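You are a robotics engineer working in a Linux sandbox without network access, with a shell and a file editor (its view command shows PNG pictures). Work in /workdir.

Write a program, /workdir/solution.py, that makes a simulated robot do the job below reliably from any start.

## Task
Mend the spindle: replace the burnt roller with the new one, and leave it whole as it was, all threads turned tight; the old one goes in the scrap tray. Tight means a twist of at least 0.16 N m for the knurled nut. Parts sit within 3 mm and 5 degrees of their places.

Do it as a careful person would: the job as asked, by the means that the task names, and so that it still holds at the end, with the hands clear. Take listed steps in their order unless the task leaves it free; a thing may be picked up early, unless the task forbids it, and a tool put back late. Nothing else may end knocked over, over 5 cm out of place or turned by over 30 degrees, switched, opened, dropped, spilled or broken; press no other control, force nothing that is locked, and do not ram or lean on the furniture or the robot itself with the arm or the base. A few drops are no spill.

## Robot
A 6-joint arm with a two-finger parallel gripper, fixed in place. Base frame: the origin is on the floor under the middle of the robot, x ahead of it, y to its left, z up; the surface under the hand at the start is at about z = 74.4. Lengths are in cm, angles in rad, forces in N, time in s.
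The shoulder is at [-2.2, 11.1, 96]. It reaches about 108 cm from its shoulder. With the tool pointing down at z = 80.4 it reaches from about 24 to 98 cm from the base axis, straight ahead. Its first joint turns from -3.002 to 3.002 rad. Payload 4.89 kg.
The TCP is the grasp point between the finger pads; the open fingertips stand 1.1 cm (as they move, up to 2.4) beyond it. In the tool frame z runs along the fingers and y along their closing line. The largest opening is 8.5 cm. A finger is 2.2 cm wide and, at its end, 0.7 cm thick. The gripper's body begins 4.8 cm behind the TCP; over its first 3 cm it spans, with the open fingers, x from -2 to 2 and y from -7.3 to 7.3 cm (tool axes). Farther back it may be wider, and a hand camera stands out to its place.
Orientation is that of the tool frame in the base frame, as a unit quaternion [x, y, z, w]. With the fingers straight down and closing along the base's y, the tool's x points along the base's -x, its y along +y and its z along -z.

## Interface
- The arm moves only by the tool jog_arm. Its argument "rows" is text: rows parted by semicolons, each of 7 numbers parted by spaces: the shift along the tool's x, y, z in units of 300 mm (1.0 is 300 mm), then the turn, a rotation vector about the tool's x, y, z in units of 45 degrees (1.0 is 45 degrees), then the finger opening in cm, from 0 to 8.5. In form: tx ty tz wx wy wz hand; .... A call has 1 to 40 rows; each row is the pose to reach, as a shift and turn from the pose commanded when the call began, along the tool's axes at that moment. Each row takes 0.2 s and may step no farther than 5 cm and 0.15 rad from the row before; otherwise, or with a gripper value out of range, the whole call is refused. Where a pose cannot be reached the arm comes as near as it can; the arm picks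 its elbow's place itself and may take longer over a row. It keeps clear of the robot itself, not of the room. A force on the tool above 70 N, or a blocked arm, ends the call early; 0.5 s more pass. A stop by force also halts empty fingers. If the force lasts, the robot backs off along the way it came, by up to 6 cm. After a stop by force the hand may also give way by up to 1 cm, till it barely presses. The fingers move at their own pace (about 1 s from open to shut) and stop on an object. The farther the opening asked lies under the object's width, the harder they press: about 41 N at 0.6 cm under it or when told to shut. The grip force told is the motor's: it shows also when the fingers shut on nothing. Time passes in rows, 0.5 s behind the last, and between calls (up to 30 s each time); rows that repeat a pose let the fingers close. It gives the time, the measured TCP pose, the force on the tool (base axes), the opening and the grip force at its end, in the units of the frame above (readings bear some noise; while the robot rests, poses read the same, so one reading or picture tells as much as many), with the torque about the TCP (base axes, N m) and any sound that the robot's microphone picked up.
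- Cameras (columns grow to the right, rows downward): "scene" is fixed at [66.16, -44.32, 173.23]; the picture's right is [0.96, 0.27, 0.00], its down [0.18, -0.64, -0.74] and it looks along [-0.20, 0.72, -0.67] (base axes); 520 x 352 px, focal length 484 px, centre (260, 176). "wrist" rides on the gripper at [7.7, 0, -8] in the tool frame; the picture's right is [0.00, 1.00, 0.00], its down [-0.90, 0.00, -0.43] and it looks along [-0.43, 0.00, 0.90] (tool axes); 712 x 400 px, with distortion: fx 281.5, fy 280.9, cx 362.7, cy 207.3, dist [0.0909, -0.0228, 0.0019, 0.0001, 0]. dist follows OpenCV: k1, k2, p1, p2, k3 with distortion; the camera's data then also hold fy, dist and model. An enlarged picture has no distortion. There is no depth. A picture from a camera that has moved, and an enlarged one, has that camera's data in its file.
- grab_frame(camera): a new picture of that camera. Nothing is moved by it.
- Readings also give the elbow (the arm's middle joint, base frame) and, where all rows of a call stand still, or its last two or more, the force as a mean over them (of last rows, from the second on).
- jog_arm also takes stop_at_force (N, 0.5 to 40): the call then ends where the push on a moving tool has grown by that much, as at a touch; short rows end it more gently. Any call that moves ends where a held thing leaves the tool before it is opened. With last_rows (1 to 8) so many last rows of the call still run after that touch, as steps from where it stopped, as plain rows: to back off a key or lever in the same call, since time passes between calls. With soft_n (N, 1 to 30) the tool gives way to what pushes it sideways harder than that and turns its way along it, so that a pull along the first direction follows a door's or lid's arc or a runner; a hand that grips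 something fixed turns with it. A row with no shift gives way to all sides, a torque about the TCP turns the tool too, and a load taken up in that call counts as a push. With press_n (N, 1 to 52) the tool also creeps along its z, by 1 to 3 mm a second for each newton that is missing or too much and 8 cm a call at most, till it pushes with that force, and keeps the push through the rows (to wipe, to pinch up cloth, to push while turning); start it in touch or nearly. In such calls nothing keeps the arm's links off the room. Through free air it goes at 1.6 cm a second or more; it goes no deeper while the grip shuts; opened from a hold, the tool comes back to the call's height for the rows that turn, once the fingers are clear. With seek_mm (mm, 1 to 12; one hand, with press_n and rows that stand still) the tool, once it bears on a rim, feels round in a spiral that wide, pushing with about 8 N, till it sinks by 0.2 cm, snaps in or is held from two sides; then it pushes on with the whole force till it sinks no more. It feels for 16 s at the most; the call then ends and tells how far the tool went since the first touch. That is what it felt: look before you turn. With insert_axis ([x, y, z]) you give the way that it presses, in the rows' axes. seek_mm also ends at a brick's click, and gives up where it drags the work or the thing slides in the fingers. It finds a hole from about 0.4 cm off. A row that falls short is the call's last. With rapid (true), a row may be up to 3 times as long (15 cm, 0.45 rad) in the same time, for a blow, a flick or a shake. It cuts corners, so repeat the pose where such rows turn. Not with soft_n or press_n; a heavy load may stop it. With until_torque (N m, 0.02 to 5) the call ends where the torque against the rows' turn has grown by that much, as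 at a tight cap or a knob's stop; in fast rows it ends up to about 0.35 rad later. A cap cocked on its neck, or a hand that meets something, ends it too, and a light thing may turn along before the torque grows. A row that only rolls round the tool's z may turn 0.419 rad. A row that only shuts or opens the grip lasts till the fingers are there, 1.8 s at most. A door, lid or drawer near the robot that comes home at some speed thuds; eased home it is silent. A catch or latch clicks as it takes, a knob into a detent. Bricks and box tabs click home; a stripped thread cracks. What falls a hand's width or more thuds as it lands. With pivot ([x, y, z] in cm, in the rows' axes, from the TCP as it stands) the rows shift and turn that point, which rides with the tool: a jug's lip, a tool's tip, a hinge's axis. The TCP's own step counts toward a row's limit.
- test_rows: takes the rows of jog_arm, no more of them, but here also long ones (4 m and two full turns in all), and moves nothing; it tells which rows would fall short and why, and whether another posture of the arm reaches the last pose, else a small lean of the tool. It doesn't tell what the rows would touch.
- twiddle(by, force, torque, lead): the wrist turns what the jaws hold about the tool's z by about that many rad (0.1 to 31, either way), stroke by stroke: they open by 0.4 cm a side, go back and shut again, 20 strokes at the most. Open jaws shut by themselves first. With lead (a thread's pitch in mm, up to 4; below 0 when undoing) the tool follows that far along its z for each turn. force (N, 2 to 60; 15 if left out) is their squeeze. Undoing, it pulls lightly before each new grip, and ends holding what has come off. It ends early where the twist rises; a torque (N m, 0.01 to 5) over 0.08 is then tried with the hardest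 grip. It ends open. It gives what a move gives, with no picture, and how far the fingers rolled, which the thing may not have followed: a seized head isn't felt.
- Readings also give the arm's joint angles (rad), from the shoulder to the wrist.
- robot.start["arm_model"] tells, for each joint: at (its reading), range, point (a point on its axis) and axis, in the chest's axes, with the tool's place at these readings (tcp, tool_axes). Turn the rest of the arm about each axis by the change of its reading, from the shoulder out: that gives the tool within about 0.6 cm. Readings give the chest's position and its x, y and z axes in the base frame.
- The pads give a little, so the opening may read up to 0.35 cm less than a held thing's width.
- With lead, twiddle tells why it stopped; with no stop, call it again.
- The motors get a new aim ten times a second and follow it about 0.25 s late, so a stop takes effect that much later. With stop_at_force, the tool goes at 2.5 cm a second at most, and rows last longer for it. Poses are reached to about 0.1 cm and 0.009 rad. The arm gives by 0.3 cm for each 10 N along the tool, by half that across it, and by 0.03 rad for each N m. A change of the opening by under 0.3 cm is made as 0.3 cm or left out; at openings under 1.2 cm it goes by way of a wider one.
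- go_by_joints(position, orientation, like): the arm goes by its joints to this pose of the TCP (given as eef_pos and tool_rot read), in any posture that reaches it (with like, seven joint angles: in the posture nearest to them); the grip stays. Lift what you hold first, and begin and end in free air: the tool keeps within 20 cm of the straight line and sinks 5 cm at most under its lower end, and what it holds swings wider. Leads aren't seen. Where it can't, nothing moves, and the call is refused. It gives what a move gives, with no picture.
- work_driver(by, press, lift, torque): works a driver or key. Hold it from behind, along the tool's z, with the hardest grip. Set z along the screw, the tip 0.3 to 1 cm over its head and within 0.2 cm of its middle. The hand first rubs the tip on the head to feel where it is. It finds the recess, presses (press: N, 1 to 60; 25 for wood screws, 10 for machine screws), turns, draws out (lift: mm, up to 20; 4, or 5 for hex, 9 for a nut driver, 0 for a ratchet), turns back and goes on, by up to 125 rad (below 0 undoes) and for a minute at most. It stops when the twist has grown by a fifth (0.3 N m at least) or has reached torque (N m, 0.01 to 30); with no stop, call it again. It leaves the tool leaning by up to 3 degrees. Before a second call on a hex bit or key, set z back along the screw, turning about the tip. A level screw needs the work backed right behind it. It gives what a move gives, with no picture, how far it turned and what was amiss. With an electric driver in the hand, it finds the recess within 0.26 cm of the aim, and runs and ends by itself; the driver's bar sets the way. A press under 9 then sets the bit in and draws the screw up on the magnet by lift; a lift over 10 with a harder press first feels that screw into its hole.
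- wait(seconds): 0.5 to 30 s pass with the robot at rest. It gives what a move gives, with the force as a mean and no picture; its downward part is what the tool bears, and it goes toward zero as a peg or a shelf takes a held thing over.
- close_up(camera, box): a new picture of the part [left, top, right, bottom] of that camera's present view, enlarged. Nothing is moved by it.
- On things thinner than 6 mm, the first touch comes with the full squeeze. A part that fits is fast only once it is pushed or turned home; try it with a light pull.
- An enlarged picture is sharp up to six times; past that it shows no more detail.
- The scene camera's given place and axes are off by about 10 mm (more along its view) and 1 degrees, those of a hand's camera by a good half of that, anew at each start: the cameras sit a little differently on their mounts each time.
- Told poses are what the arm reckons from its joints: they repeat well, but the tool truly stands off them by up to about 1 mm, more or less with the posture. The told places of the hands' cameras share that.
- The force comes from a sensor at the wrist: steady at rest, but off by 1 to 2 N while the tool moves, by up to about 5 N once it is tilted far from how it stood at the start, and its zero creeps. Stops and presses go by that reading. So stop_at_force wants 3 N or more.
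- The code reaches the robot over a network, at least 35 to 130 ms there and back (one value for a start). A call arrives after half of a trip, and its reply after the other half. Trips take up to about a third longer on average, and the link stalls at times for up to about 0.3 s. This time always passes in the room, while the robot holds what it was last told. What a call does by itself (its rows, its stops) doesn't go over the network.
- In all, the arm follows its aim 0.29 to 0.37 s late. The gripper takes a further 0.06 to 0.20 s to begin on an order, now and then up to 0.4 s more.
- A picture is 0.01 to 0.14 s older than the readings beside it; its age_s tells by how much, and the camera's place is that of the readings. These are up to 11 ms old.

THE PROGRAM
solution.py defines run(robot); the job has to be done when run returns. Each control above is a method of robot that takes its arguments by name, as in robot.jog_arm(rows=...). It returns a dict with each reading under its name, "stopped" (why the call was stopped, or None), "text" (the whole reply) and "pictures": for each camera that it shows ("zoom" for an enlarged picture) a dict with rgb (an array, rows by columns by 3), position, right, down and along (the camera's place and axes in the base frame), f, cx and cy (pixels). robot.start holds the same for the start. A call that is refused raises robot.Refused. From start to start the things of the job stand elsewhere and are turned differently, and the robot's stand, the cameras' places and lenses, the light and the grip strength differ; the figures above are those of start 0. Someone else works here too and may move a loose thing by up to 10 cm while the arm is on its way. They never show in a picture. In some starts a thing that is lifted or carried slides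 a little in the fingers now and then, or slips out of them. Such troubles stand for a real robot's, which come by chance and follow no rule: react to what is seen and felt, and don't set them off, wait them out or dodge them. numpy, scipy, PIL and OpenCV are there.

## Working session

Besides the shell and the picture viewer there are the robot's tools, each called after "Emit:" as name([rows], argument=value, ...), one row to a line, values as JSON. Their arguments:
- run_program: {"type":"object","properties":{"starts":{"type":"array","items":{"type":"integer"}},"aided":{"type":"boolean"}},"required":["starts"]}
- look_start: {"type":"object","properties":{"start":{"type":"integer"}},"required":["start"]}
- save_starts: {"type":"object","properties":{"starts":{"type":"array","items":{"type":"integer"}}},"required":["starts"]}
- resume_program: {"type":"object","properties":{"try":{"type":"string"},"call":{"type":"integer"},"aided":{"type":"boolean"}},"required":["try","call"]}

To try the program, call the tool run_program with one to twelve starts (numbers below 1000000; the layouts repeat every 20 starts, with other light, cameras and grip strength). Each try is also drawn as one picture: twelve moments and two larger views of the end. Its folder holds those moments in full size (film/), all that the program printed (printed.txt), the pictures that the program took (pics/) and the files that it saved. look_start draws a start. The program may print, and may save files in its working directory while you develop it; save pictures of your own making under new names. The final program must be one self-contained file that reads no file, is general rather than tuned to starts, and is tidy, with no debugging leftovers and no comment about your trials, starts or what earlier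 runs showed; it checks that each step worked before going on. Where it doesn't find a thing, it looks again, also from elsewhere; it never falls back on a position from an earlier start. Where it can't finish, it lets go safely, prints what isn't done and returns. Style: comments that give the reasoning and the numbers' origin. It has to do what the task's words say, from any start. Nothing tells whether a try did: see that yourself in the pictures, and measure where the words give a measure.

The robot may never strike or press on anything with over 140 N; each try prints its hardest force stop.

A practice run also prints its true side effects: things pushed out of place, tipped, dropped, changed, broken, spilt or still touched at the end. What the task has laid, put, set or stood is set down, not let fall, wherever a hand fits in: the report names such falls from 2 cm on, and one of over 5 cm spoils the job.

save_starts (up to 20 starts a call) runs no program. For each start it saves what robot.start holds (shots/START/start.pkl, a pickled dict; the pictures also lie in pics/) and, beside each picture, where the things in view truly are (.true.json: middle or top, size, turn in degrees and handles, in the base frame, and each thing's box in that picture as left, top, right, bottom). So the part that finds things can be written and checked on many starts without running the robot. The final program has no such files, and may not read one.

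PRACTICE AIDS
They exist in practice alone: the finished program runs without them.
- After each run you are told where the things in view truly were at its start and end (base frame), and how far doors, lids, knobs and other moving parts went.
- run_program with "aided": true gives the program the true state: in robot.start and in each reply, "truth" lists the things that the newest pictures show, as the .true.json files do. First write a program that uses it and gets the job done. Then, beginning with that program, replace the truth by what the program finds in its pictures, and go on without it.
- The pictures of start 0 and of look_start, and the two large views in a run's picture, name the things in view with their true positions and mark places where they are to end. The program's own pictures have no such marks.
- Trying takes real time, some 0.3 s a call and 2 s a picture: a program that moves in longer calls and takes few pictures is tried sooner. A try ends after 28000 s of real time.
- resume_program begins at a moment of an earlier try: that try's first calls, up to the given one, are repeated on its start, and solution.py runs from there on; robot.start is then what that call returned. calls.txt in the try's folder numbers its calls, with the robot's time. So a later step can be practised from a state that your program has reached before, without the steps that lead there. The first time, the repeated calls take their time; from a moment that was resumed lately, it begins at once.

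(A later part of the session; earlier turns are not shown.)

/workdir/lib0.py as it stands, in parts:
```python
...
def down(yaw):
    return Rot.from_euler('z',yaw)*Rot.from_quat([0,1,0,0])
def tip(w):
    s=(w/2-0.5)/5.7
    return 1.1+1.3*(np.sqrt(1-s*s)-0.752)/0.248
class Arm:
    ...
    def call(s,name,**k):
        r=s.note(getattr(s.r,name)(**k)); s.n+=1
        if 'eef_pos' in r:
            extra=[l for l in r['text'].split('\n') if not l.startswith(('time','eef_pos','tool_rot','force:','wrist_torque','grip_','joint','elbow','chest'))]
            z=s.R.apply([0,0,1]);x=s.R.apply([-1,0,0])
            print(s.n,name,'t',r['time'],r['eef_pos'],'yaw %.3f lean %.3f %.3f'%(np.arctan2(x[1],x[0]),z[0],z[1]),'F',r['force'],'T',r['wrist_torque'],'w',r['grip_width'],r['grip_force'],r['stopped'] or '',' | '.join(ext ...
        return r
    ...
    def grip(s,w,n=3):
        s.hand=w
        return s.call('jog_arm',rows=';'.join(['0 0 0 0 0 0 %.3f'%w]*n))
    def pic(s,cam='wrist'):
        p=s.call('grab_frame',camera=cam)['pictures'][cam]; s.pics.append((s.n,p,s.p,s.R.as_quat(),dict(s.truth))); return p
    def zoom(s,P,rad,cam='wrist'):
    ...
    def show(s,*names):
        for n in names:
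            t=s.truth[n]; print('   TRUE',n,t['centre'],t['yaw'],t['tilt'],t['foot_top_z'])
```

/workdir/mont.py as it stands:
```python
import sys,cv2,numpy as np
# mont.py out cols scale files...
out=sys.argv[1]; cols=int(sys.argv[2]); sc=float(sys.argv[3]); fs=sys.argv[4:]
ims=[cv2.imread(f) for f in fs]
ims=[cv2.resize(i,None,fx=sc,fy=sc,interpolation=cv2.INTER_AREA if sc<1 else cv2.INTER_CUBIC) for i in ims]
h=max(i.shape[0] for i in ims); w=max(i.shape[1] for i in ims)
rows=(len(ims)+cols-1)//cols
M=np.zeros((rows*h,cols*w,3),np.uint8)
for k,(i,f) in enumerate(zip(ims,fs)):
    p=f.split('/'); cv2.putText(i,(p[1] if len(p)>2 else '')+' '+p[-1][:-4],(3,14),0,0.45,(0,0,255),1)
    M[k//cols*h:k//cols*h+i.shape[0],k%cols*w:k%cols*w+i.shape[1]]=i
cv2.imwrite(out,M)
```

View /workdir/v/a.png

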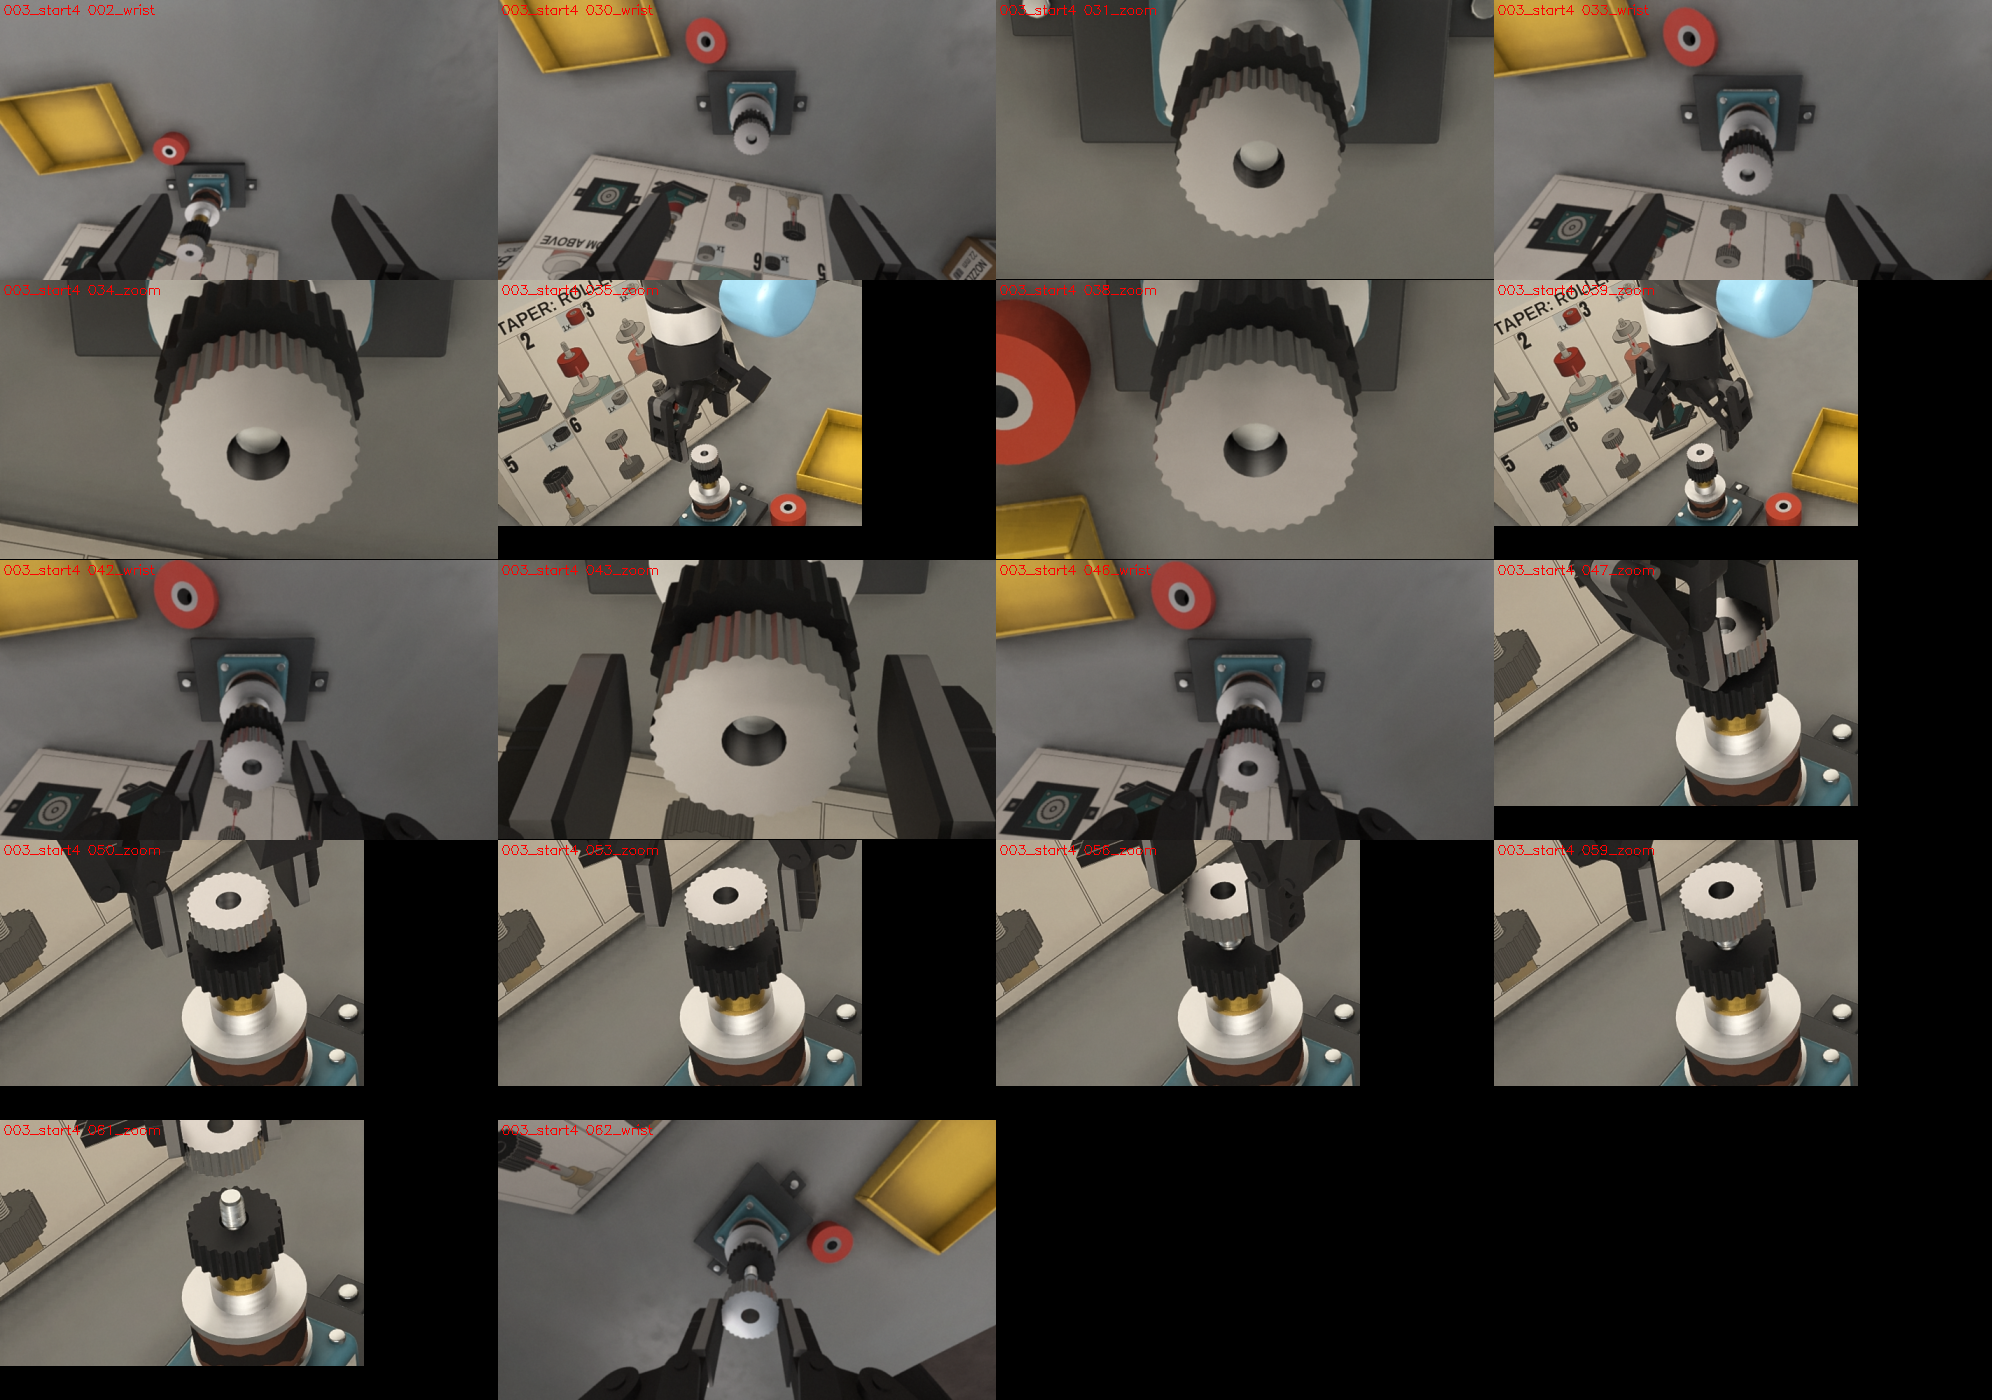

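```bash
cd /workdir; tail -5 runs/003_start4/calls.txt; cat > lib1.py <<'EOF'
class Arm2(Arm):
    """tracks the commanded pose"""
    def __init__(s,robot):
        super().__init__(robot); s.cp=s.p.copy(); s.cR=s.R
    def move(s,p=None,R=None,hand=None,step=4.0,hold=0,turn=0.14,**k):
        p=s.cp if p is None else np.array(p,float); R=s.cR if R is None else R
        if hand is not None: s.hand=hand
        d=s.cR.inv().apply(p-s.cp); w=(s.cR.inv()*R).as_rotvec()
        n=int(max(1,np.ceil(np.linalg.norm(d)/step),np.ceil(np.linalg.norm(w)/turn)))
        rows=[np.r_[d/30*f,w/(np.pi/4)*f,s.hand] for f in list(np.arange(1,n+1)/n)+[1]*hold]
        r=s.call('jog_arm',rows=';'.join(' '.join('%.6f'%v for v in r) for r in rows),**k)
        if r['stopped']:
            dd=p-s.cp; f=np.clip((s.p-s.cp)@dd/max(dd@dd,1e-9),0,1); s.cp=s.cp+f*dd
        else: s.cp=p.copy(); s.cR=R
        print('      err',np.round(s.p-s.cp,2),np.round((s.R*s.cR.inv()).as_rotvec(),3))
        return r
EOF
sed -i "s/r\['stopped'\] or '',' | '.join(extra))/' | '.join(e[:200] for e in extra))/" lib0.py
cat > e2.py <<'EOF'
def run(robot):
    a=Arm2(robot)
    nut=a.truth['knurled nut']; c=np.array(nut['centre']); z0=a.truth['new roller']['foot_top_z'][0]
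    yaw=np.radians(a.truth['burnt roller']['yaw']+90)
    R=down(yaw)
    P=c+[0,0,8]
    a.move(P,R)
    a.call('wait',seconds=0.5);a.call('wait',seconds=1);a.call('wait',seconds=3)
    for i in range(6): a.move(a.cp+[0.03,0,0])
    for i in range(6): a.move(a.cp+[0,-0.03,0])
    for i in range(4): a.move(a.cp+[0,0,-0.5])
    for i in range(3): a.move(a.cp+[0,0,0.5],step=0.1)
    for i in range(3):
        a.move(P+[-10,5*i,0]); a.move(P); 
    for i in range(3): a.move()
    for i in range(3): a.move(hand=5-i)
EOF
cat lib0.py lib1.py e2.py > solution.py
```

```text
45 304.6 s twiddle
46 304.7 s close_up
47 306.7 s jog_arm
48 306.8 s close_up
49 306.9 s grab_frame
```

Emit:
run_program(starts=[4], aided=true)

```text
start 4: the program ran to its end; ended at 45 s after 35 calls; force stops 0; side effects: none; picture: runs/004_start4/film.png
truly, at the start (base frame, cm): new roller middle [58.1, 37.9, 76.0], turned -73.0 degrees; guide flange middle [59.7, 48.0, 83.2], turned -44.0 degrees; brass spacer middle [59.7, 48.0, 84.8], turned -44.0 degrees; toothed pulley middle [59.7, 48.0, 86.4], turned -44.0 degrees; knurled nut middle [59.7, 48.0, 88.3], turned -138.0 degrees; burnt roller middle [59.7, 48.0, 81.0], turned -44.0 degrees; scrap tray top [66.3, 25.7, 75.0], turned -35.0 degrees
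truly, at the end (base frame, cm): new roller middle [58.1, 37.9, 76.0], turned -73.0 degrees; guide flange middle [59.7, 48.0, 83.2], turned -44.0 degrees; brass spacer middle [59.7, 48.0, 84.8], turned -44.0 degrees; toothed pulley middle [59.7, 48.0, 86.4], turned -44.0 degrees; knurled nut middle [59.7, 48.0, 88.3], turned -138.0 degrees; burnt roller middle [59.7, 48.0, 81.0], turned -44.0 degrees; scrap tray top [66.3, 25.7, 75.0], turned -35.0 degrees; leaflet middle [81.9, 58.3, 87.9], turned -56.0 degrees; scrap tray middle [66.3, 25.7, 76.3], turned -35.0 degrees
2] w 8.52 0.0 
      err [0.06 0.05 0.02] [0.001 0.003 0.001]
23 jog_arm t 29.5 [59.94, 47.88, 95.76] yaw 0.804 lean -0.003 0.001 F [-0.8, -0.9, -0.8] T [0.12, -0.09, 0.0] w 8.52 0.1 
      err [ 0.06  0.06 -0.04] [0.001 0.003 0.001]
24 jog_arm t 30.8 [49.64, 48.03, 96.3] yaw 0.803 lean -0.001 0.002 F [-0.5, 0.3, -0.1] T [-0.04, -0.05, -0.01] w 8.52 0.0 
      err [-0.06  0.03  0.  ] [0.002 0.001 0.   ]
25 jog_arm t 32.2 [59.73, 48.03, 96.31] yaw 0.806 lean -0.003 0.001 F [-0.5, 0.2, -0.2] T [-0.05, -0.08, -0.01] w 8.52 0.0 
      err [0.03 0.03 0.01] [0.001 0.003 0.003]
26 jog_arm t 33.5 [49.71, 53.03, 96.29] yaw 0.803 lean 0.002 0.001 F [-0.5, 0.1, -0.3] T [-0.02, -0.07, 0.0] w 8.52 0.0 
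      err [ 0.01  0.03 -0.01] [ 0.001 -0.002  0.   ]
27 jog_arm t 34.9 [59.72, 48.01, 96.26] yaw 0.806 lean -0.003 0.001 F [-0.7, 0.1, -0.5] T [-0.04, -0.1, 0.0] w 8.52 0.0 
      err [ 0.02  0.01 -0.04] [0.001 0.003 0.003]
28 jog_arm t 36.4 [49.68, 58.05, 96.28] yaw 0.804 lean 0.001 -0.002 F [-0.1, 0.2, -0.2] T [-0.03, -0.01, -0.01] w 8.52 0.0 
      err [-0.02  0.05 -0.02] [-0.002 -0.001  0.001]
29 jog_arm t 37.9 [59.69, 47.98, 96.32] yaw 0.806 lean -0.003 0.003 F [-0.2, 0.1, -0.4] T [-0.04, -0.03, 0.01] w 8.52 0.1 
      err [-0.01 -0.02  0.02] [0.003 0.003 0.003]
30 jog_arm t 38.9 [59.66, 48.01, 96.32] yaw 0.804 lean -0.001 0.002 F [-0.4, 0.4, -0.6] T [-0.07, -0.04, 0.01] w 8.52 0.1 mean force: [-0.42, 0.22, -0.37]
      err [-0.04  0.01  0.02] [0.002 0.001 0.001]
31 jog_arm t 39.8 [59.66, 48.01, 96.32] yaw 0.804 lean -0.001 0.002 F [-0.6, 0.3, -0.5] T [-0.06, -0.07, 0.02] w 8.52 0.0 mean force: [-0.48, 0.23, -0.37]
      err [-0.04  0.01  0.02] [0.002 0.001 0.001]
32 jog_arm t 40.7 [59.66, 48.01, 96.32] yaw 0.804 lean -0.001 0.002 F [-0.4, 0.1, -0.5] T [-0.03, -0.05, 0.01] w 8.52 0.0 mean force: [-0.47, 0.22, -0.38]
      err [-0.04  0.01  0.02] [0.002 0.001 0.001]
33 jog_arm t 42.2 [59.66, 48.01, 96.32] yaw 0.804 lean -0.001 0.002 F [-0.5, 0.2, -0.4] T [-0.04, -0.07, 0.01] w 5.04 0.0 mean force: [-0.44, 0.2, -0.4]
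      err [-0.04  0.01  0.02] [0.002 0.001 0.001]
34 jog_arm t 43.6 [59.66, 48.01, 96.32] yaw 0.804 lean -0.001 0.002 F [-0.5, 0.3, -0.5] T [-0.06, -0.06, 0.01] w 4.04 0.0 mean force: [-0.45, 0.21, -0.38]
      err [-0.04  0.01  0.02] [0.002 0.001 0.001]
35 jog_arm t 44.7 [59.66, 48.01, 96.32] yaw 0.804 lean -0.001 0.002 F [-0.6, 0.1, -0.4] T [-0.04, -0.07, 0.01] w 3.04 0.1 mean force: [-0.44, 0.2, -0.38]
      err [-0.04  0.01  0.02] [0.002 0.001 0.001]
```

```bash
cd /workdir; cat runs/004_start4/printed.txt | sed 's/F \[.*//' | sed -z 's/\n      err/ err/g'
```

```text
1 jog_arm t 3.0 [59.67, 48.06, 96.25] yaw 0.804 lean -0.004 0.000  err [-0.03  0.06 -0.05] [0.    0.004 0.001]
2 wait t 4.1 [59.69, 48.02, 96.28] yaw 0.804 lean -0.003 0.001 
3 wait t 5.8 [59.68, 48.03, 96.28] yaw 0.804 lean -0.003 0.001 
4 wait t 9.3 [59.68, 48.03, 96.28] yaw 0.804 lean -0.003 0.001 
5 jog_arm t 10.3 [59.68, 48.03, 96.28] yaw 0.804 lean -0.003 0.001  err [-0.05  0.03 -0.02] [0.001 0.003 0.001]
6 jog_arm t 11.2 [59.78, 47.99, 96.29] yaw 0.804 lean -0.003 0.001  err [ 0.02 -0.01 -0.01] [0.001 0.003 0.001]
7 jog_arm t 12.2 [59.78, 47.99, 96.29] yaw 0.804 lean -0.003 0.001  err [-0.01 -0.01 -0.01] [0.001 0.003 0.001]
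8 jog_arm t 13.1 [59.78, 47.99, 96.29] yaw 0.804 lean -0.003 0.001  err [-0.04 -0.01 -0.01] [0.001 0.003 0.001]
9 jog_arm t 14.1 [59.86, 47.96, 96.28] yaw 0.804 lean -0.003 0.001  err [ 0.01 -0.04 -0.02] [0.001 0.003 0.001]
10 jog_arm t 15.0 [59.86, 47.96, 96.28] yaw 0.804 lean -0.003 0.001  err [-0.02 -0.04 -0.02] [0.001 0.003 0.001]
11 jog_arm t 15.9 [59.86, 47.96, 96.28] yaw 0.804 lean -0.003 0.001  err [-0.02 -0.01 -0.02] [0.001 0.003 0.001]
12 jog_arm t 16.9 [59.86, 47.96, 96.28] yaw 0.804 lean -0.003 0.001  err [-0.02  0.02 -0.02] [0.001 0.003 0.001]
13 jog_arm t 17.8 [59.86, 47.96, 96.28] yaw 0.804 lean -0.003 0.001  err [-0.02  0.05 -0.02] [0.001 0.003 0.001]
14 jog_arm t 18.7 [59.86, 47.96, 96.28] yaw 0.804 lean -0.003 0.001  err [-0.02  0.08 -0.02] [0.001 0.003 0.001]
15 jog_arm t 19.6 [59.81, 47.89, 96.29] yaw 0.804 lean -0.003 0.001  err [-0.07  0.04 -0.01] [0.001 0.003 0.001]
16 jog_arm t 20.6 [59.81, 47.89, 96.29] yaw 0.804 lean -0.003 0.001  err [-0.07  0.07 -0.01] [0.001 0.003 0.001]
17 jog_arm t 21.5 [59.86, 47.89, 95.79] yaw 0.804 lean -0.003 0.001  err [-0.02  0.07 -0.01] [0.001 0.003 0.001]
18 jog_arm t 22.4 [59.87, 47.9, 95.27] yaw 0.804 lean -0.003 0.001  err [-0.01  0.08 -0.03] [0.001 0.003 0.001]
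19 jog_arm t 23.4 [59.85, 47.88, 94.72] yaw 0.804 lean -0.003 0.001  err [-0.03  0.06 -0.08] [0.001 0.003 0.001]
20 jog_arm t 24.3 [59.88, 47.89, 94.33] yaw 0.804 lean -0.003 0.001  err [-0.    0.07  0.03] [0.001 0.003 0.001]
21 jog_arm t 26.1 [59.95, 47.85, 94.78] yaw 0.804 lean -0.003 0.001  err [ 0.07  0.03 -0.02] [0.001 0.003 0.001]
22 jog_arm t 27.8 [59.94, 47.87, 95.32] yaw 0.804 lean -0.003 0.001  err [0.06 0.05 0.02] [0.001 0.003 0.001]
23 jog_arm t 29.5 [59.94, 47.88, 95.76] yaw 0.804 lean -0.003 0.001  err [ 0.06  0.06 -0.04] [0.001 0.003 0.001]
24 jog_arm t 30.8 [49.64, 48.03, 96.3] yaw 0.803 lean -0.001 0.002  err [-0.06  0.03  0.  ] [0.002 0.001 0.   ]
25 jog_arm t 32.2 [59.73, 48.03, 96.31] yaw 0.806 lean -0.003 0.001  err [0.03 0.03 0.01] [0.001 0.003 0.003]
26 jog_arm t 33.5 [49.71, 53.03, 96.29] yaw 0.803 lean 0.002 0.001  err [ 0.01  0.03 -0.01] [ 0.001 -0.002  0.   ]
27 jog_arm t 34.9 [59.72, 48.01, 96.26] yaw 0.806 lean -0.003 0.001  err [ 0.02  0.01 -0.04] [0.001 0.003 0.003]
28 jog_arm t 36.4 [49.68, 58.05, 96.28] yaw 0.804 lean 0.001 -0.002  err [-0.02  0.05 -0.02] [-0.002 -0.001  0.001]
29 jog_arm t 37.9 [59.69, 47.98, 96.32] yaw 0.806 lean -0.003 0.003  err [-0.01 -0.02  0.02] [0.003 0.003 0.003]
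30 jog_arm t 38.9 [59.66, 48.01, 96.32] yaw 0.804 lean -0.001 0.002  err [-0.04  0.01  0.02] [0.002 0.001 0.001]
31 jog_arm t 39.8 [59.66, 48.01, 96.32] yaw 0.804 lean -0.001 0.002  err [-0.04  0.01  0.02] [0.002 0.001 0.001]
32 jog_arm t 40.7 [59.66, 48.01, 96.32] yaw 0.804 lean -0.001 0.002  err [-0.04  0.01  0.02] [0.002 0.001 0.001]
33 jog_arm t 42.2 [59.66, 48.01, 96.32] yaw 0.804 lean -0.001 0.002  err [-0.04  0.01  0.02] [0.002 0.001 0.001]
34 jog_arm t 43.6 [59.66, 48.01, 96.32] yaw 0.804 lean -0.001 0.002  err [-0.04  0.01  0.02] [0.002 0.001 0.001]
35 jog_arm t 44.7 [59.66, 48.01, 96.32] yaw 0.804 lean -0.001 0.002  err [-0.04  0.01  0.02] [0.002 0.001 0.001]
```

```bash
cd /workdir; cat >> lib1.py <<'EOF'
    def spin(s,dyaw,dz=0,rate=0.4,**k):
        n=int(np.ceil(abs(dyaw)/rate))
        rows=[[0,0,-dz/30*f,0,0,-dyaw/(np.pi/4)*f,s.hand] for f in np.arange(1,n+1)/n]
        q0=s.last['joint angles'][-1]
        r=s.call('jog_arm',rows=';'.join(' '.join('%.6f'%v for v in r) for r in rows),**k)
        f=1 if not r['stopped'] else (q0-r['joint angles'][-1])/dyaw
        s.cp=s.cp+s.cR.apply([0,0,-dz*f]); s.cR=s.cR*Rot.from_rotvec([0,0,-dyaw*f])
        print('      err',np.round(s.p-s.cp,2),np.round((s.R*s.cR.inv()).as_rotvec(),3))
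        return r
    def camerr(s,p):
        C=np.array([p['right'],p['down'],p['along']]).T
        print('      cam',np.round(s.cR.inv().apply(p['position']-s.cp),3),np.round((s.cR.inv()*Rot.from_matrix(C)).as_rotvec(),4))
EOF
cat > e3.py <<'EOF'
def run(robot):
    a=Arm2(robot)
    T0=dict(a.truth)
    nut=a.truth['knurled nut']; c=np.array(nut['centre']); z0=a.truth['new roller']['foot_top_z'][0]
    yaw=np.radians(a.truth['burnt roller']['yaw']+90)
    u=np.array([np.cos(yaw),np.sin(yaw),0]); v=np.array([-u[1],u[0],0])
    R=down(yaw); top=nut['foot_top_z'][1]
    at=lambda P,z:np.array([P[0],P[1],z])
    a.move(at(c,top+5),R,hand=5); a.camerr(a.zoom(at(c,top),2.5))
    q1=a.last['joint angles'][0]
    a.spin(q1-2.8-yaw); a.camerr(a.zoom(at(c,top),2.5))
    a.move(at(c,top-1.3+tip(3.3))); a.camerr(a.zoom(at(c,top),2.5))
    for i in range(14):
        a.grip(2.5,1)
        a.spin(5.6,5.6/6.283*0.125); a.pic('scene'); a.show('knurled nut')
        z=a.cp[2]
        a.move(a.cp+[0,0,0.2],hold=2)
        if a.F[2]>-2: break
        a.move(at(c,z))
        a.grip(4.3,1); a.spin(-5.6)
    a.move(a.cp+[0,0,2],step=0.5,stop_at_force=6)
    a.spin(yaw-(q1+2.8)); a.camerr(a.zoom(a.p-[0,0,1],2.5))
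    spots={n:c-14*u+v*(3+7*i) for i,n in enumerate(['knurled nut','toothed pulley','brass spacer','guide flange'])}
    spots['burnt roller']=np.array(T0['scrap tray']['centre'])
    hi=top+5
    for n,d,above in [('knurled nut',3.3,0.5),('toothed pulley',3.8,0.25),('brass spacer',2.2,0.25),('guide flange',2.7,0.6),('burnt roller',5.0,0.8)]:
        if n!='knurled nut':
            a.move(at(c,hi),R,hand=d+1.5); a.camerr(a.zoom(at(c,top-1),2.5))
            a.move(at(c,T0[n]['foot_top_z'][0]+above+tip(d)),step=1,stop_at_force=8)
            a.grip(d-0.8,2); a.zoom(a.p-[0,0,1],2.8)
            a.move(at(c,hi),step=1,stop_at_force=15); a.zoom(a.p-[0,0,1],2.8); a.show(n)
            a.zoom(at(c,top-4),6,'scene')
        a.move(at(spots[n],hi)); a.move(at(spots[n],z0+above+tip(d)+1.2))
        a.move(at(spots[n],z0+above+tip(d)-.5),step=0.15,stop_at_force=4)
        a.grip(d+1.5,1); a.move(a.cp+[0,0,4]); a.camerr(a.zoom(at(spots[n],z0+1.5),3)); a.show(n)
        a.move(at(spots[n],hi))
    a.move(at(c,hi),R); a.zoom(at(c,top-1),2.5); a.pic()
    a.move(at(c-12*u+8*v,hi+8),R,hand=8.5);  a.pic(); a.zoom(at(c,top-4),6)
    pickle.dump(a.pics,open('pics.pkl','wb'))
EOF
cat lib0.py lib1.py e3.py > solution.py; cat > pr.sh <<'EOF'
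#!/bin/bash
cat runs/$1*/printed.txt | sed -z 's/\n      err/ err/g; s/\n      cam/ CAM/g;s/\n   TRUE/ TRUE/g' | sed 's/ jog_arm t/ j/; s/ lean [-0-9.]* [-0-9.]*//; s/: the force on the tool changed.*tool got//; s/mean force: /mF/; s/  */ /g; s/, / /g'
EOF
chmod +x pr.sh
```

```text
(no output)
```

Emit:
run_program(starts=[4], aided=true)

```text
start 4: the program crashed; ended at 92 s after 55 calls; force stops 0; side effects: taper nut is still touched; picture: runs/005_start4/film.png
truly, at the start (base frame, cm): new roller middle [58.1, 37.9, 76.0], turned -73.0 degrees; guide flange middle [59.7, 48.0, 83.2], turned -44.0 degrees; brass spacer middle [59.7, 48.0, 84.8], turned -44.0 degrees; toothed pulley middle [59.7, 48.0, 86.4], turned -44.0 degrees; knurled nut middle [59.7, 48.0, 88.3], turned -138.0 degrees; burnt roller middle [59.7, 48.0, 81.0], turned -44.0 degrees; scrap tray top [66.3, 25.7, 75.0], turned -35.0 degrees
truly, at the end (base frame, cm): new roller middle [58.1, 37.9, 76.0], turned -73.0 degrees; guide flange middle [59.7, 48.0, 83.2], turned -44.0 degrees; brass spacer middle [59.7, 48.0, 84.8], turned -44.0 degrees; toothed pulley middle [59.7, 48.0, 86.4], turned -44.0 degrees; knurled nut middle [59.7, 48.1, 91.4], turned 162.0 degrees; burnt roller middle [59.7, 48.0, 81.0], turned -44.0 degrees; scrap tray top [66.3, 25.7, 75.0], turned -35.0 degrees; leaflet middle [81.9, 58.3, 87.9], turned -56.0 degrees; scrap tray middle [66.3, 25.7, 76.3], turned -35.0 degrees
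 lean -0.002 -0.001 F [-0.6, 0.9, 0.1] T [-0.14, -0.1, 0.02] w 3.28 25.6 mean force: [-0.65, 0.73, 0.08]
43 jog_arm t 74.0 [59.71, 48.04, 90.85] yaw -2.935 lean -0.002 0.002 F [-0.3, 0.2, -0.3] T [-0.04, -0.05, -0.04] w 3.28 25.3 
      err [ 0.01  0.04 -0.01] [0.002 0.002 0.005]
   TRUE knurled nut [59.7, 48.0, 89.1] -13.0 0 [88.2, 90.0]
45 jog_arm t 75.4 [59.71, 48.04, 90.85] yaw -2.937 lean -0.002 0.002 F [-0.4, 0.3, -5.8] T [-0.07, -0.06, 0.02] w 3.28 25.8 mean force: [-0.23, 0.2, -5.24]
      err [ 0.01  0.04 -0.21] [0.002 0.002 0.003]
46 jog_arm t 76.4 [59.71, 48.04, 90.85] yaw -2.937 lean -0.002 0.002 F [-1.3, -0.5, -1.5] T [-0.02, -0.09, 0.03] w 3.28 25.4 
      err [ 0.01  0.04 -0.01] [0.002 0.002 0.003]
47 jog_arm t 77.7 [59.71, 48.04, 90.85] yaw -2.937 lean -0.002 0.002 F [-0.4, 0.0, -0.4] T [-0.01, -0.05, 0.0] w 4.32 0.0 mean force: [-0.75, 0.06, -0.65]
48 jog_arm t 81.2 [59.71, 48.04, 90.85] yaw -2.257 lean -0.001 -0.003 F [-1.1, -0.3, -0.3] T [0.03, -0.14, 0.0] w 4.32 0.1 
      err [ 0.01  0.04 -0.01] [-0.003  0.001 -0.   ]
49 jog_arm t 82.8 [59.7, 48.05, 90.86] yaw -2.257 lean -0.002 -0.001 F [-0.9, 0.1, -0.3] T [-0.02, -0.12, -0.01] w 3.32 25.7 mean force: [-1.04, 0.1, -0.11]
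50 jog_arm t 86.3 [59.73, 48.06, 90.95] yaw -2.939 lean -0.002 -0.000 F [-0.5, 0.0, 0.1] T [-0.01, -0.09, 0.0] w 3.32 26.0 
      err [ 0.03  0.06 -0.02] [-0.     0.002  0.001]
   TRUE knurled nut [59.7, 48.0, 89.2] -52.0 0 [88.3, 90.1]
52 jog_arm t 87.7 [59.71, 48.04, 91.13] yaw -2.941 lean -0.004 -0.002 F [-0.5, -0.3, -0.9] T [0.04, -0.06, 0.0] w 3.32 25.2 mean force: [-0.78, -0.11, -0.93]
      err [ 0.01  0.04 -0.04] [-0.002  0.004 -0.001]
53 jog_arm t 89.3 [59.7, 48.06, 93.1] yaw -2.941 lean -0.004 -0.002 F [-0.4, 0.4, -1.4] T [-0.06, -0.06, 0.0] w 3.32 25.5 
      err [ 0.    0.06 -0.07] [-0.002  0.004 -0.001]
54 jog_arm t 91.4 [59.71, 48.08, 93.13] yaw 0.804 lean 0.003 0.003 F [-0.7, 0.3, -1.0] T [-0.04, -0.1, -0.01] w 3.32 25.5 
      err [ 0.01  0.08 -0.04] [ 0.003 -0.003  0.001]
      cam [ 7.708  0.021 -7.948] [-0.3528 -0.3511  1.5417]
Traceback (most recent call last):
  File "solution.py", line 100, in run
    spots['burnt roller']=np.array(T0['scrap tray']['centre'])
                                   ~~^^^^^^^^^^^^^^
KeyError: 'scrap tray'
```

```bash
cd /workdir; ./pr.sh 005 | sed 's/ err.*\] CAM/ CAM/' | cut -c1-250
```

```text
1 j 2.9 [59.67 48.04 94.15] yaw 0.804 F [-1.0 0.1 -0.1] T [-0.02 -0.14 0.0] w 5.04 0.0 CAM [ 7.729 0.057 -7.97 ] [-0.3484 -0.3475 1.5425]
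3 j 5.3 [59.72 48.04 94.14] yaw -2.257 F [-0.7 -0.4 0.4] T [0.07 -0.11 -0.01] w 5.04 0.1 CAM [ 7.763 0.041 -7.94 ] [-0.3449 -0.3522 1.541 ]
5 j 6.6 [59.72 48.03 90.17] yaw -2.253 F [-0.4 0.1 0.0] T [0.01 -0.07 0.02] w 5.04 0.0 CAM [ 7.767e+00 -2.000e-03 -7.958e+00] [-0.3456 -0.3515 1.5386]
7 j 8.9 [59.7 48.03 90.19] yaw -2.253 F [0.0 0.0 0.2] T [0.03 0.01 0.02] w 3.28 25.6 mF[-0.22 0.01 0.22]
8 j 12.4 [59.7 48.05 90.33] yaw -2.945 F [0.1 -0.4 -0.1] T [0.05 0.0 -0.05] w 3.28 25.5 err [0. 0.05 0.03] [ 0.004 0. -0.005] TRUE knurled nut [59.7 48.0 88.4] -178.0 0 [87.5 89.3]
10 j 13.8 [59.7 48.05 90.33] yaw -2.945 F [-0.3 -0.5 -6.0] T [0.07 -0.07 0.03] w 3.28 25.5 mF[0.12 -0.21 -4.86] err [ 0. 0.05 -0.17] [ 0.004 0.002 -0.005]
11 j 14.8 [59.7 48.05 90.33] yaw -2.945 F [-1.0 -0.6 -1.2] T [0.02 -0.05 0.03] w 3.28 25.9 err [0. 0.05 0.03] [ 0.004 0. -0.005]
12 j 15.9 [59.7 48.05 90.33] yaw -2.945 F [-0.4 -0.3 -0.6] T [0.05 -0.05 0.0] w 4.32 0.0 mF[-0.44 -0.3 -0.69]
13 j 19.5 [59.69 48.05 90.32] yaw -2.259 F [-0.3 -0.2 -0.9] T [0.03 -0.04 0.0] w 4.32 0.0 err [-0.01 0.05 0.02] [ 0. 0.004 -0.002]
14 j 21.4 [59.69 48.06 90.33] yaw -2.257 F [-0.7 -0.1 0.4] T [0.01 -0.09 0.0] w 3.24 25.6 mF[-0.44 -0.12 0.25]
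15 j 24.9 [59.72 48.06 90.45] yaw -2.937 F [-1.5 0.1 2.2] T [-0.04 -0.14 -0.04] w 3.24 26.1 err [0.02 0.06 0.03] [-0.002 -0. 0.003] TRUE knurled nut [59.7 48.0 88.5] 143.0 0 [87.6 89.4]
17 j 26.4 [59.72 48.06 90.45] yaw -2.939 F [-0.8 0.1 -2.8] T [-0.01 -0.14 0.03] w 3.24 24.9 mF[-0.73 0.3 -2.39] err [ 0.02 0.06 -0.17] [-0.002 0.002 0.001]
18 j 27.3 [59.72 48.06 90.45] yaw -2.939 F [-2.0 -0.4 1.8] T [-0.04 -0.14 0.02] w 3.24 26.0 err [0.02 0.06 0.03] [-0.002 0.002 0.001]
19 j 28.5 [59.7 48.06 90.36] yaw -2.939 F [-0.9 0.0 -0.7] T [-0.02 -0.12 0.01] w 4.28 0.0 mF[-1.03 -0.06 0.13]
20 j 32.0 [59.69 48.07 90.37] yaw -2.257 F [-0.3 -0.6 -0.2] T [0.09 -0.03 0.0] w 4.28 0.0 err [-0.01 0.07 -0.05] [-0.002 0.004 -0. ]
21 j 33.3 [59.71 48.06 90.38] yaw -2.255 F [-0.1 -0.7 -0.1] T [0.09 -0.03 0.01] w 3.32 25.5 mF[-0.05 -0.76 -0.11]
22 j 36.9 [59.72 48.05 90.52] yaw -2.941 F [0.3 0.0 -0.2] T [-0.02 0.01 -0.03] w 3.32 25.7 err [ 0.02 0.05 -0.01] [ 0.002 0.004 -0.001] TRUE knurled nut [59.7 48.0 88.7] 104.0 0 [87.8 89.6]
24 j 38.3 [59.72 48.05 90.52] yaw -2.941 F [0.2 -0.3 -6.1] T [0.01 -0.01 0.03] w 3.32 25.5 mF[0.46 0.03 -5.59] err [ 0.02 0.05 -0.21] [ 0.002 0.004 -0.001]
25 j 39.2 [59.72 48.05 90.52] yaw -2.941 F [-0.6 -0.5 -1.6] T [-0.03 0.02 0.02] w 3.32 26.1 err [ 0.02 0.05 -0.01] [ 0.002 0.004 -0.001]
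26 j 40.6 [59.72 48.05 90.53] yaw -2.941 F [-0.1 -0.1 -0.8] T [0.0 -0.02 0.0] w 4.36 0.1 mF[-0.11 -0.16 -0.86]
27 j 44.1 [59.71 48.05 90.52] yaw -2.259 F [-1.2 0.1 0.3] T [-0.02 -0.15 0.01] w 4.36 0.0 err [ 0.01 0.05 -0.01] [-0.001 0.002 -0.002]
28 j 46.1 [59.72 48.05 90.53] yaw -2.259 F [-1.0 0.3 0.3] T [-0.05 -0.13 0.01] w 3.28 25.6 mF[-1.08 0.18 0.32]
29 j 49.6 [59.71 48.03 90.64] yaw -2.939 F [-0.9 0.0 -0.2] T [0.0 -0.16 -0.03] w 3.28 26.1 err [0.01 0.03 0. ] [0.002 0.004 0.001] TRUE knurled nut [59.7 48.0 88.8] 65.0 0 [87.9 89.7]
31 j 51.0 [59.71 48.04 90.64] yaw -2.939 F [-0.9 -0.5 -5.9] T [0.07 -0.16 0.04] w 3.28 25.5 mF[-0.51 0.03 -4.96] err [ 0.01 0.04 -0.2 ] [0.002 0.004 0.001]
32 j 52.0 [59.71 48.04 90.64] yaw -2.939 F [-1.5 -0.7 -1.5] T [0.02 -0.13 0.04] w 3.28 26.0 err [0.01 0.04 0. ] [0.002 0.004 0.001]
33 j 53.1 [59.71 48.04 90.64] yaw -2.939 F [-1.1 0.0 -0.5] T [-0.01 -0.16 0.01] w 4.32 0.1 mF[-1.04 -0.12 -0.68]
34 j 56.6 [59.7 48.04 90.64] yaw -2.259 F [-0.4 -0.1 -0.5] T [0.02 -0.05 0.0] w 4.32 0.1 err [0. 0.04 0. ] [ 0. 0.004 -0.002]
35 j 58.6 [59.71 48.04 90.64] yaw -2.259 F [-0.2 0.2 -0.7] T [-0.04 -0.04 -0.01] w 3.2 22.7 mF[-0.13 0.02 -0.59]
36 j 62.1 [59.72 48.03 90.8] yaw -2.943 F [-0.8 -0.2 -0.8] T [0.03 -0.13 -0.04] w 3.2 22.6 err [0.02 0.03 0.05] [ 0.002 0.002 -0.003] TRUE knurled nut [59.7 48.0 88.9] 26.0 0 [88.0 89.8]
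38 j 63.5 [59.72 48.03 90.8] yaw -2.943 F [-0.5 -0.3 -3.7] T [0.02 -0.09 -0.01] w 3.2 22.8 mF[-0.58 -0.22 -3.35] err [ 0.02 0.03 -0.15] [ 0.002 0.002 -0.003]
39 j 64.5 [59.72 48.03 90.8] yaw -2.945 F [-1.1 -0.3 -1.3] T [-0.01 -0.11 -0.01] w 3.2 22.8 err [0.02 0.03 0.05] [ 0.002 0.002 -0.005]
40 j 65.6 [59.71 48.05 90.67] yaw -2.945 F [-1.0 0.0 -1.1] T [-0.01 -0.15 0.01] w 4.36 0.0 mF[-1.07 -0.24 -0.85]
41 j 69.1 [59.7 48.05 90.68] yaw -2.259 F [-0.8 0.7 0.0] T [-0.11 -0.11 0.01] w 4.36 0.0 err [ 0. 0.05 -0.07] [ 0.003 0.004 -0.002]
42 j 70.5 [59.71 48.05 90.69] yaw -2.257 F [-0.6 0.9 0.1] T [-0.14 -0.1 0.02] w 3.28 25.6 mF[-0.65 0.73 0.08]
43 j 74.0 [59.71 48.04 90.85] yaw -2.935 F [-0.3 0.2 -0.3] T [-0.04 -0.05 -0.04] w 3.28 25.3 err [ 0.01 0.04 -0.01] [0.002 0.002 0.005] TRUE knurled nut [59.7 48.0 89.1] -13.0 0 [88.2 90.0]
45 j 75.4 [59.71 48.04 90.85] yaw -2.937 F [-0.4 0.3 -5.8] T [-0.07 -0.06 0.02] w 3.28 25.8 mF[-0.23 0.2 -5.24] err [ 0.01 0.04 -0.21] [0.002 0.002 0.003]
46 j 76.4 [59.71 48.04 90.85] yaw -2.937 F [-1.3 -0.5 -1.5] T [-0.02 -0.09 0.03] w 3.28 25.4 err [ 0.01 0.04 -0.01] [0.002 0.002 0.003]
47 j 77.7 [59.71 48.04 90.85] yaw -2.937 F [-0.4 0.0 -0.4] T [-0.01 -0.05 0.0] w 4.32 0.0 mF[-0.75 0.06 -0.65]
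48 j 81.2 [59.71 48.04 90.85] yaw -2.257 F [-1.1 -0.3 -0.3] T [0.03 -0.14 0.0] w 4.32 0.1 err [ 0.01 0.04 -0.01] [-0.003 0.001 -0. ]
49 j 82.8 [59.7 48.05 90.86] yaw -2.257 F [-0.9 0.1 -0.3] T [-0.02 -0.12 -0.01] w 3.32 25.7 mF[-1.04 0.1 -0.11]
50 j 86.3 [59.73 48.06 90.95] yaw -2.939 F [-0.5 0.0 0.1] T [-0.01 -0.09 0.0] w 3.32 26.0 err [ 0.03 0.06 -0.02] [-0. 0.002 0.001] TRUE knurled nut [59.7 48.0 89.2] -52.0 0 [88.3 90.1]
52 j 87.7 [59.71 48.04 91.13] yaw -2.941 F [-0.5 -0.3 -0.9] T [0.04 -0.06 0.0] w 3.32 25.2 mF[-0.78 -0.11 -0.93] err [ 0.01 0.04 -0.04] [-0.002 0.004 -0.001]
53 j 89.3 [59.7 48.06 93.1] yaw -2.941 F [-0.4 0.4 -1.4] T [-0.06 -0.06 0.0] w 3.32 25.5 err [ 0. 0.06 -0.07] [-0.002 0.004 -0.001]
54 j 91.4 [59.71 48.08 93.13] yaw 0.804 F [-0.7 0.3 -1.0] T [-0.04 -0.1 -0.01] w 3.32 25.5 CAM [ 7.708 0.021 -7.948] [-0.3528 -0.3511 1.5417]
Traceback (most recent call last):
 File "solution.py" line 100 in run
 spots['burnt roller']=np.array(T0['scrap tray']['centre'])
 ~~^^^^^^^^^^^^^^
KeyError: 'scrap tray'
```

```bash
cd /workdir; sed -i "s/np.array(T0\['scrap tray'\]\['centre'\])/np.array(a.truth['scrap tray']['centre'])/; s/a.pic('scene'); a.show('knurled nut')//" e3.py; sed -i "s/    a.move(at(c,top+5),R,hand=5); /    a.move(at(c,top+5),R,hand=5); a.pic('scene');a.pic();/" e3.py; echo "    print('.'*2000)" >> e3.py; cat lib0.py lib1.py e3.py > solution.py
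```

```text
(no output)
```

Emit:
run_program(starts=[4], aided=true)

```text
start 4: the program ran to its end; ended at 196 s after 123 calls; force stops 0; side effects: none; picture: runs/006_start4/film.png
truly, at the start (base frame, cm): new roller middle [58.1, 37.9, 76.0], turned -73.0 degrees; guide flange middle [59.7, 48.0, 83.2], turned -44.0 degrees; brass spacer middle [59.7, 48.0, 84.8], turned -44.0 degrees; toothed pulley middle [59.7, 48.0, 86.4], turned -44.0 degrees; knurled nut middle [59.7, 48.0, 88.3], turned -138.0 degrees; burnt roller middle [59.7, 48.0, 81.0], turned -44.0 degrees; scrap tray top [66.3, 25.7, 75.0], turned -35.0 degrees
truly, at the end (base frame, cm): new roller middle [58.1, 37.9, 76.0], turned -73.0 degrees; guide flange middle [32.8, 54.6, 75.4], turned -44.0 degrees; brass spacer middle [37.8, 49.8, 75.4], turned -44.0 degrees; toothed pulley middle [42.8, 44.9, 75.4], turned -44.0 degrees; knurled nut middle [47.9, 40.0, 75.5], turned 163.0 degrees; burnt roller middle [66.3, 25.6, 76.4], turned -44.0 degrees; scrap tray top [66.3, 25.7, 75.0], turned -35.0 degrees; scrap tray middle [66.3, 25.7, 76.3], turned -35.0 degrees; leaflet middle [81.9, 58.3, 87.9], turned -56.0 degrees
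.73, 94.48] yaw 0.801 lean -0.001 0.002 F [-0.6, -0.2, 0.0] T [0.02, -0.09, -0.02] w 6.52 0.0 
      err [0.01 0.03 0.28] [ 0.002  0.001 -0.002]
118 jog_arm t 193.9 [59.62, 48.03, 94.49] yaw 0.801 lean 0.002 0.001 F [-1.4, -0.3, 0.4] T [0.05, -0.22, 0.01] w 6.52 0.1 
      err [-0.08  0.03  0.29] [ 0.001 -0.002 -0.002]
121 jog_arm t 195.9 [45.54, 44.86, 102.53] yaw 0.801 lean 0.001 0.003 F [-0.9, -0.5, 0.2] T [0.07, -0.13, -0.01] w 8.52 0.1 
      err [-0.07 -0.07  0.33] [ 0.003 -0.001 -0.002]
.............................................................................................................................................................................................................................................................................................................................................................................................................................................................................................................................................................................................................................................................................................................................................................................................................................................................................................................................................................................................................................................................................................................................................................................................................................................................................................................................................................................................................................................................................................................................................................................................................................................................................................................................................................................................................................................................................................................................................................................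...................................................................................................
```

```bash
cd /workdir; ./pr.sh 006 | tail -n +47 | grep -E "TRUE|stop|mF" | sed 's/ err.*\] TRUE/ TRUE/' | cut -c1-200;  python3 mont.py v/a.png 5 0.55 $(ls runs/006_start4/pics/*.png | tail -n +8)
```

```text
53 j 98.0 [47.85 40.04 77.33] yaw 0.801 F [-0.9 0.1 -0.3] T [-0.02 -0.14 0.02] w 3.32 25.4 stopped in row 12 err [0.03 0.03 0. ] [-0.001 -0.003 -0.002]
54 j 99.3 [47.85 40.04 77.33] yaw 0.801 F [-1.0 0.4 -0.1] T [-0.07 -0.14 0.02] w 4.84 0.0 mF[-1.05 0.32 -0.15]
55 j 100.2 [47.84 40.04 81.32] yaw 0.801 F [-1.1 -0.1 -0.4] T [0.0 -0.14 -0.01] w 4.84 0.1 TRUE knurled nut [47.9 40.0 75.5] 163.0 0 [74.6 76.4]
61 j 109.2 [59.69 48.01 88.09] yaw 0.801 F [-1.0 -0.5 0.2] T [0.06 -0.14 0.01] w 3.84 26.1 mF[-0.69 -0.29 0.2]
63 j 112.5 [59.68 48.02 94.21] yaw 0.801 F [-1.2 -0.3 -0.9] T [0.04 -0.18 0.0] w 3.84 25.6 TRUE toothed pulley [59.7 48.0 92.5] -44.0 0 [91.7 93.3]
68 j 118.8 [42.75 44.86 77.12] yaw 0.801 F [-1.2 -0.2 0.2] T [0.01 -0.19 0.02] w 3.84 26.1 stopped in row 11 err [-0.03 -0.02 0. ] [-0. -0.004 -0.002]
69 j 120.1 [42.75 44.86 77.12] yaw 0.801 F [-1.3 -0.1 0.2] T [0.0 -0.18 0.03] w 5.32 0.0 mF[-1.21 -0.17 0.14]
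70 j 121.1 [42.71 44.83 81.13] yaw 0.801 F [-1.1 -0.2 -0.2] T [0.02 -0.14 -0.01] w 5.32 0.1 TRUE toothed pulley [42.8 44.9 75.4] -44.0 0 [74.7 76.2]
76 j 130.1 [59.71 48.02 86.61] yaw 0.801 F [-0.8 0.3 0.2] T [-0.05 -0.12 0.01] w 2.2 25.5 mF[-1.0 0.35 0.08]
78 j 134.0 [59.68 48.03 94.24] yaw 0.801 F [-1.0 0.3 -0.4] T [-0.04 -0.14 -0.01] w 2.2 25.8 TRUE brass spacer [59.7 48.0 92.5] -44.0 0 [91.7 93.3]
83 j 140.7 [37.8 49.76 77.23] yaw 0.801 F [-0.9 -0.2 0.4] T [0.06 -0.13 0.01] w 2.2 25.7 stopped in row 12 err [0.05 0.02 0. ] [ 0.001 -0.002 -0.002]
84 j 142.0 [37.8 49.76 77.23] yaw 0.801 F [-0.7 -0.3 0.3] T [0.03 -0.09 0.01] w 3.68 0.0 mF[-0.88 -0.27 0.29]
85 j 143.0 [37.78 49.73 81.26] yaw 0.801 F [-0.5 -0.3 -0.4] T [0.03 -0.08 -0.02] w 3.68 0.1 TRUE brass spacer [37.8 49.8 75.4] -44.0 0 [74.7 76.2]
91 j 153.1 [59.73 48.05 85.38] yaw 0.801 F [-0.8 0.7 0.4] T [-0.12 -0.12 0.04] w 2.8 32.6 mF[-0.89 0.57 0.38]
93 j 157.5 [59.67 48.04 94.2] yaw 0.801 F [-1.0 -0.3 -0.6] T [0.03 -0.13 0.0] w 2.8 32.1 TRUE guide flange [59.7 48.0 92.0] -44.0 0 [91.2 92.8]
98 j 164.4 [32.76 54.63 77.6] yaw 0.801 F [-0.7 -0.2 0.6] T [0.02 -0.08 0.03] w 2.8 33.0 stopped in row 12 err [0.05 0.03 0. ] [ 0.001 -0.002 -0.002]
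99 j 165.7 [32.77 54.64 77.6] yaw 0.801 F [-0.7 0.0 0.3] T [0.0 -0.09 0.03] w 4.16 0.1 mF[-0.71 -0.13 0.54]
100 j 166.6 [32.76 54.62 81.63] yaw 0.801 F [-1.1 0.0 0.0] T [0.0 -0.16 -0.01] w 4.16 0.1 TRUE guide flange [32.8 54.6 75.4] -44.0 0 [74.6 76.2]
105 j 176.0 [59.78 48.07 83.75] yaw 0.801 F [-1.3 0.5 0.0] T [-0.06 -0.19 0.02] w 6.48 0.1 stopped in row 12 err [0.08 0.07 0. ] [ 0.001 -0.002 -0.002]
106 j 177.8 [59.76 48.06 83.76] yaw 0.801 F [-0.4 3.2 0.5] T [-0.05 -0.15 0.0] w 4.96 25.4 mF[-0.83 1.93 0.48]
108 j 182.9 [59.71 48.04 94.19] yaw 0.801 F [-0.8 -0.5 -1.1] T [0.07 -0.11 0.0] w 4.96 25.1 TRUE burnt roller [59.7 48.0 91.5] -44.0 0 [90.1 92.9]
113 j 188.0 [66.37 25.72 79.1] yaw 0.801 F [-1.5 0.1 1.1] T [-0.03 -0.2 0.02] w 4.96 25.7 stopped in row 3 err [0.07 0.02 0.33] [ 0.002 0.001 -0.002]
114 j 189.5 [66.37 25.72 79.1] yaw 0.801 F [-1.2 0.2 0.6] T [-0.03 -0.17 0.01] w 6.52 0.0 mF[-1.3 0.31 0.55]
115 j 190.4 [66.26 25.73 83.07] yaw 0.801 F [-1.4 0.1 -0.3] T [-0.02 -0.22 -0.01] w 6.52 0.0 TRUE burnt roller [66.3 25.6 76.4] -44.0 0 [75.0 77.8]
```

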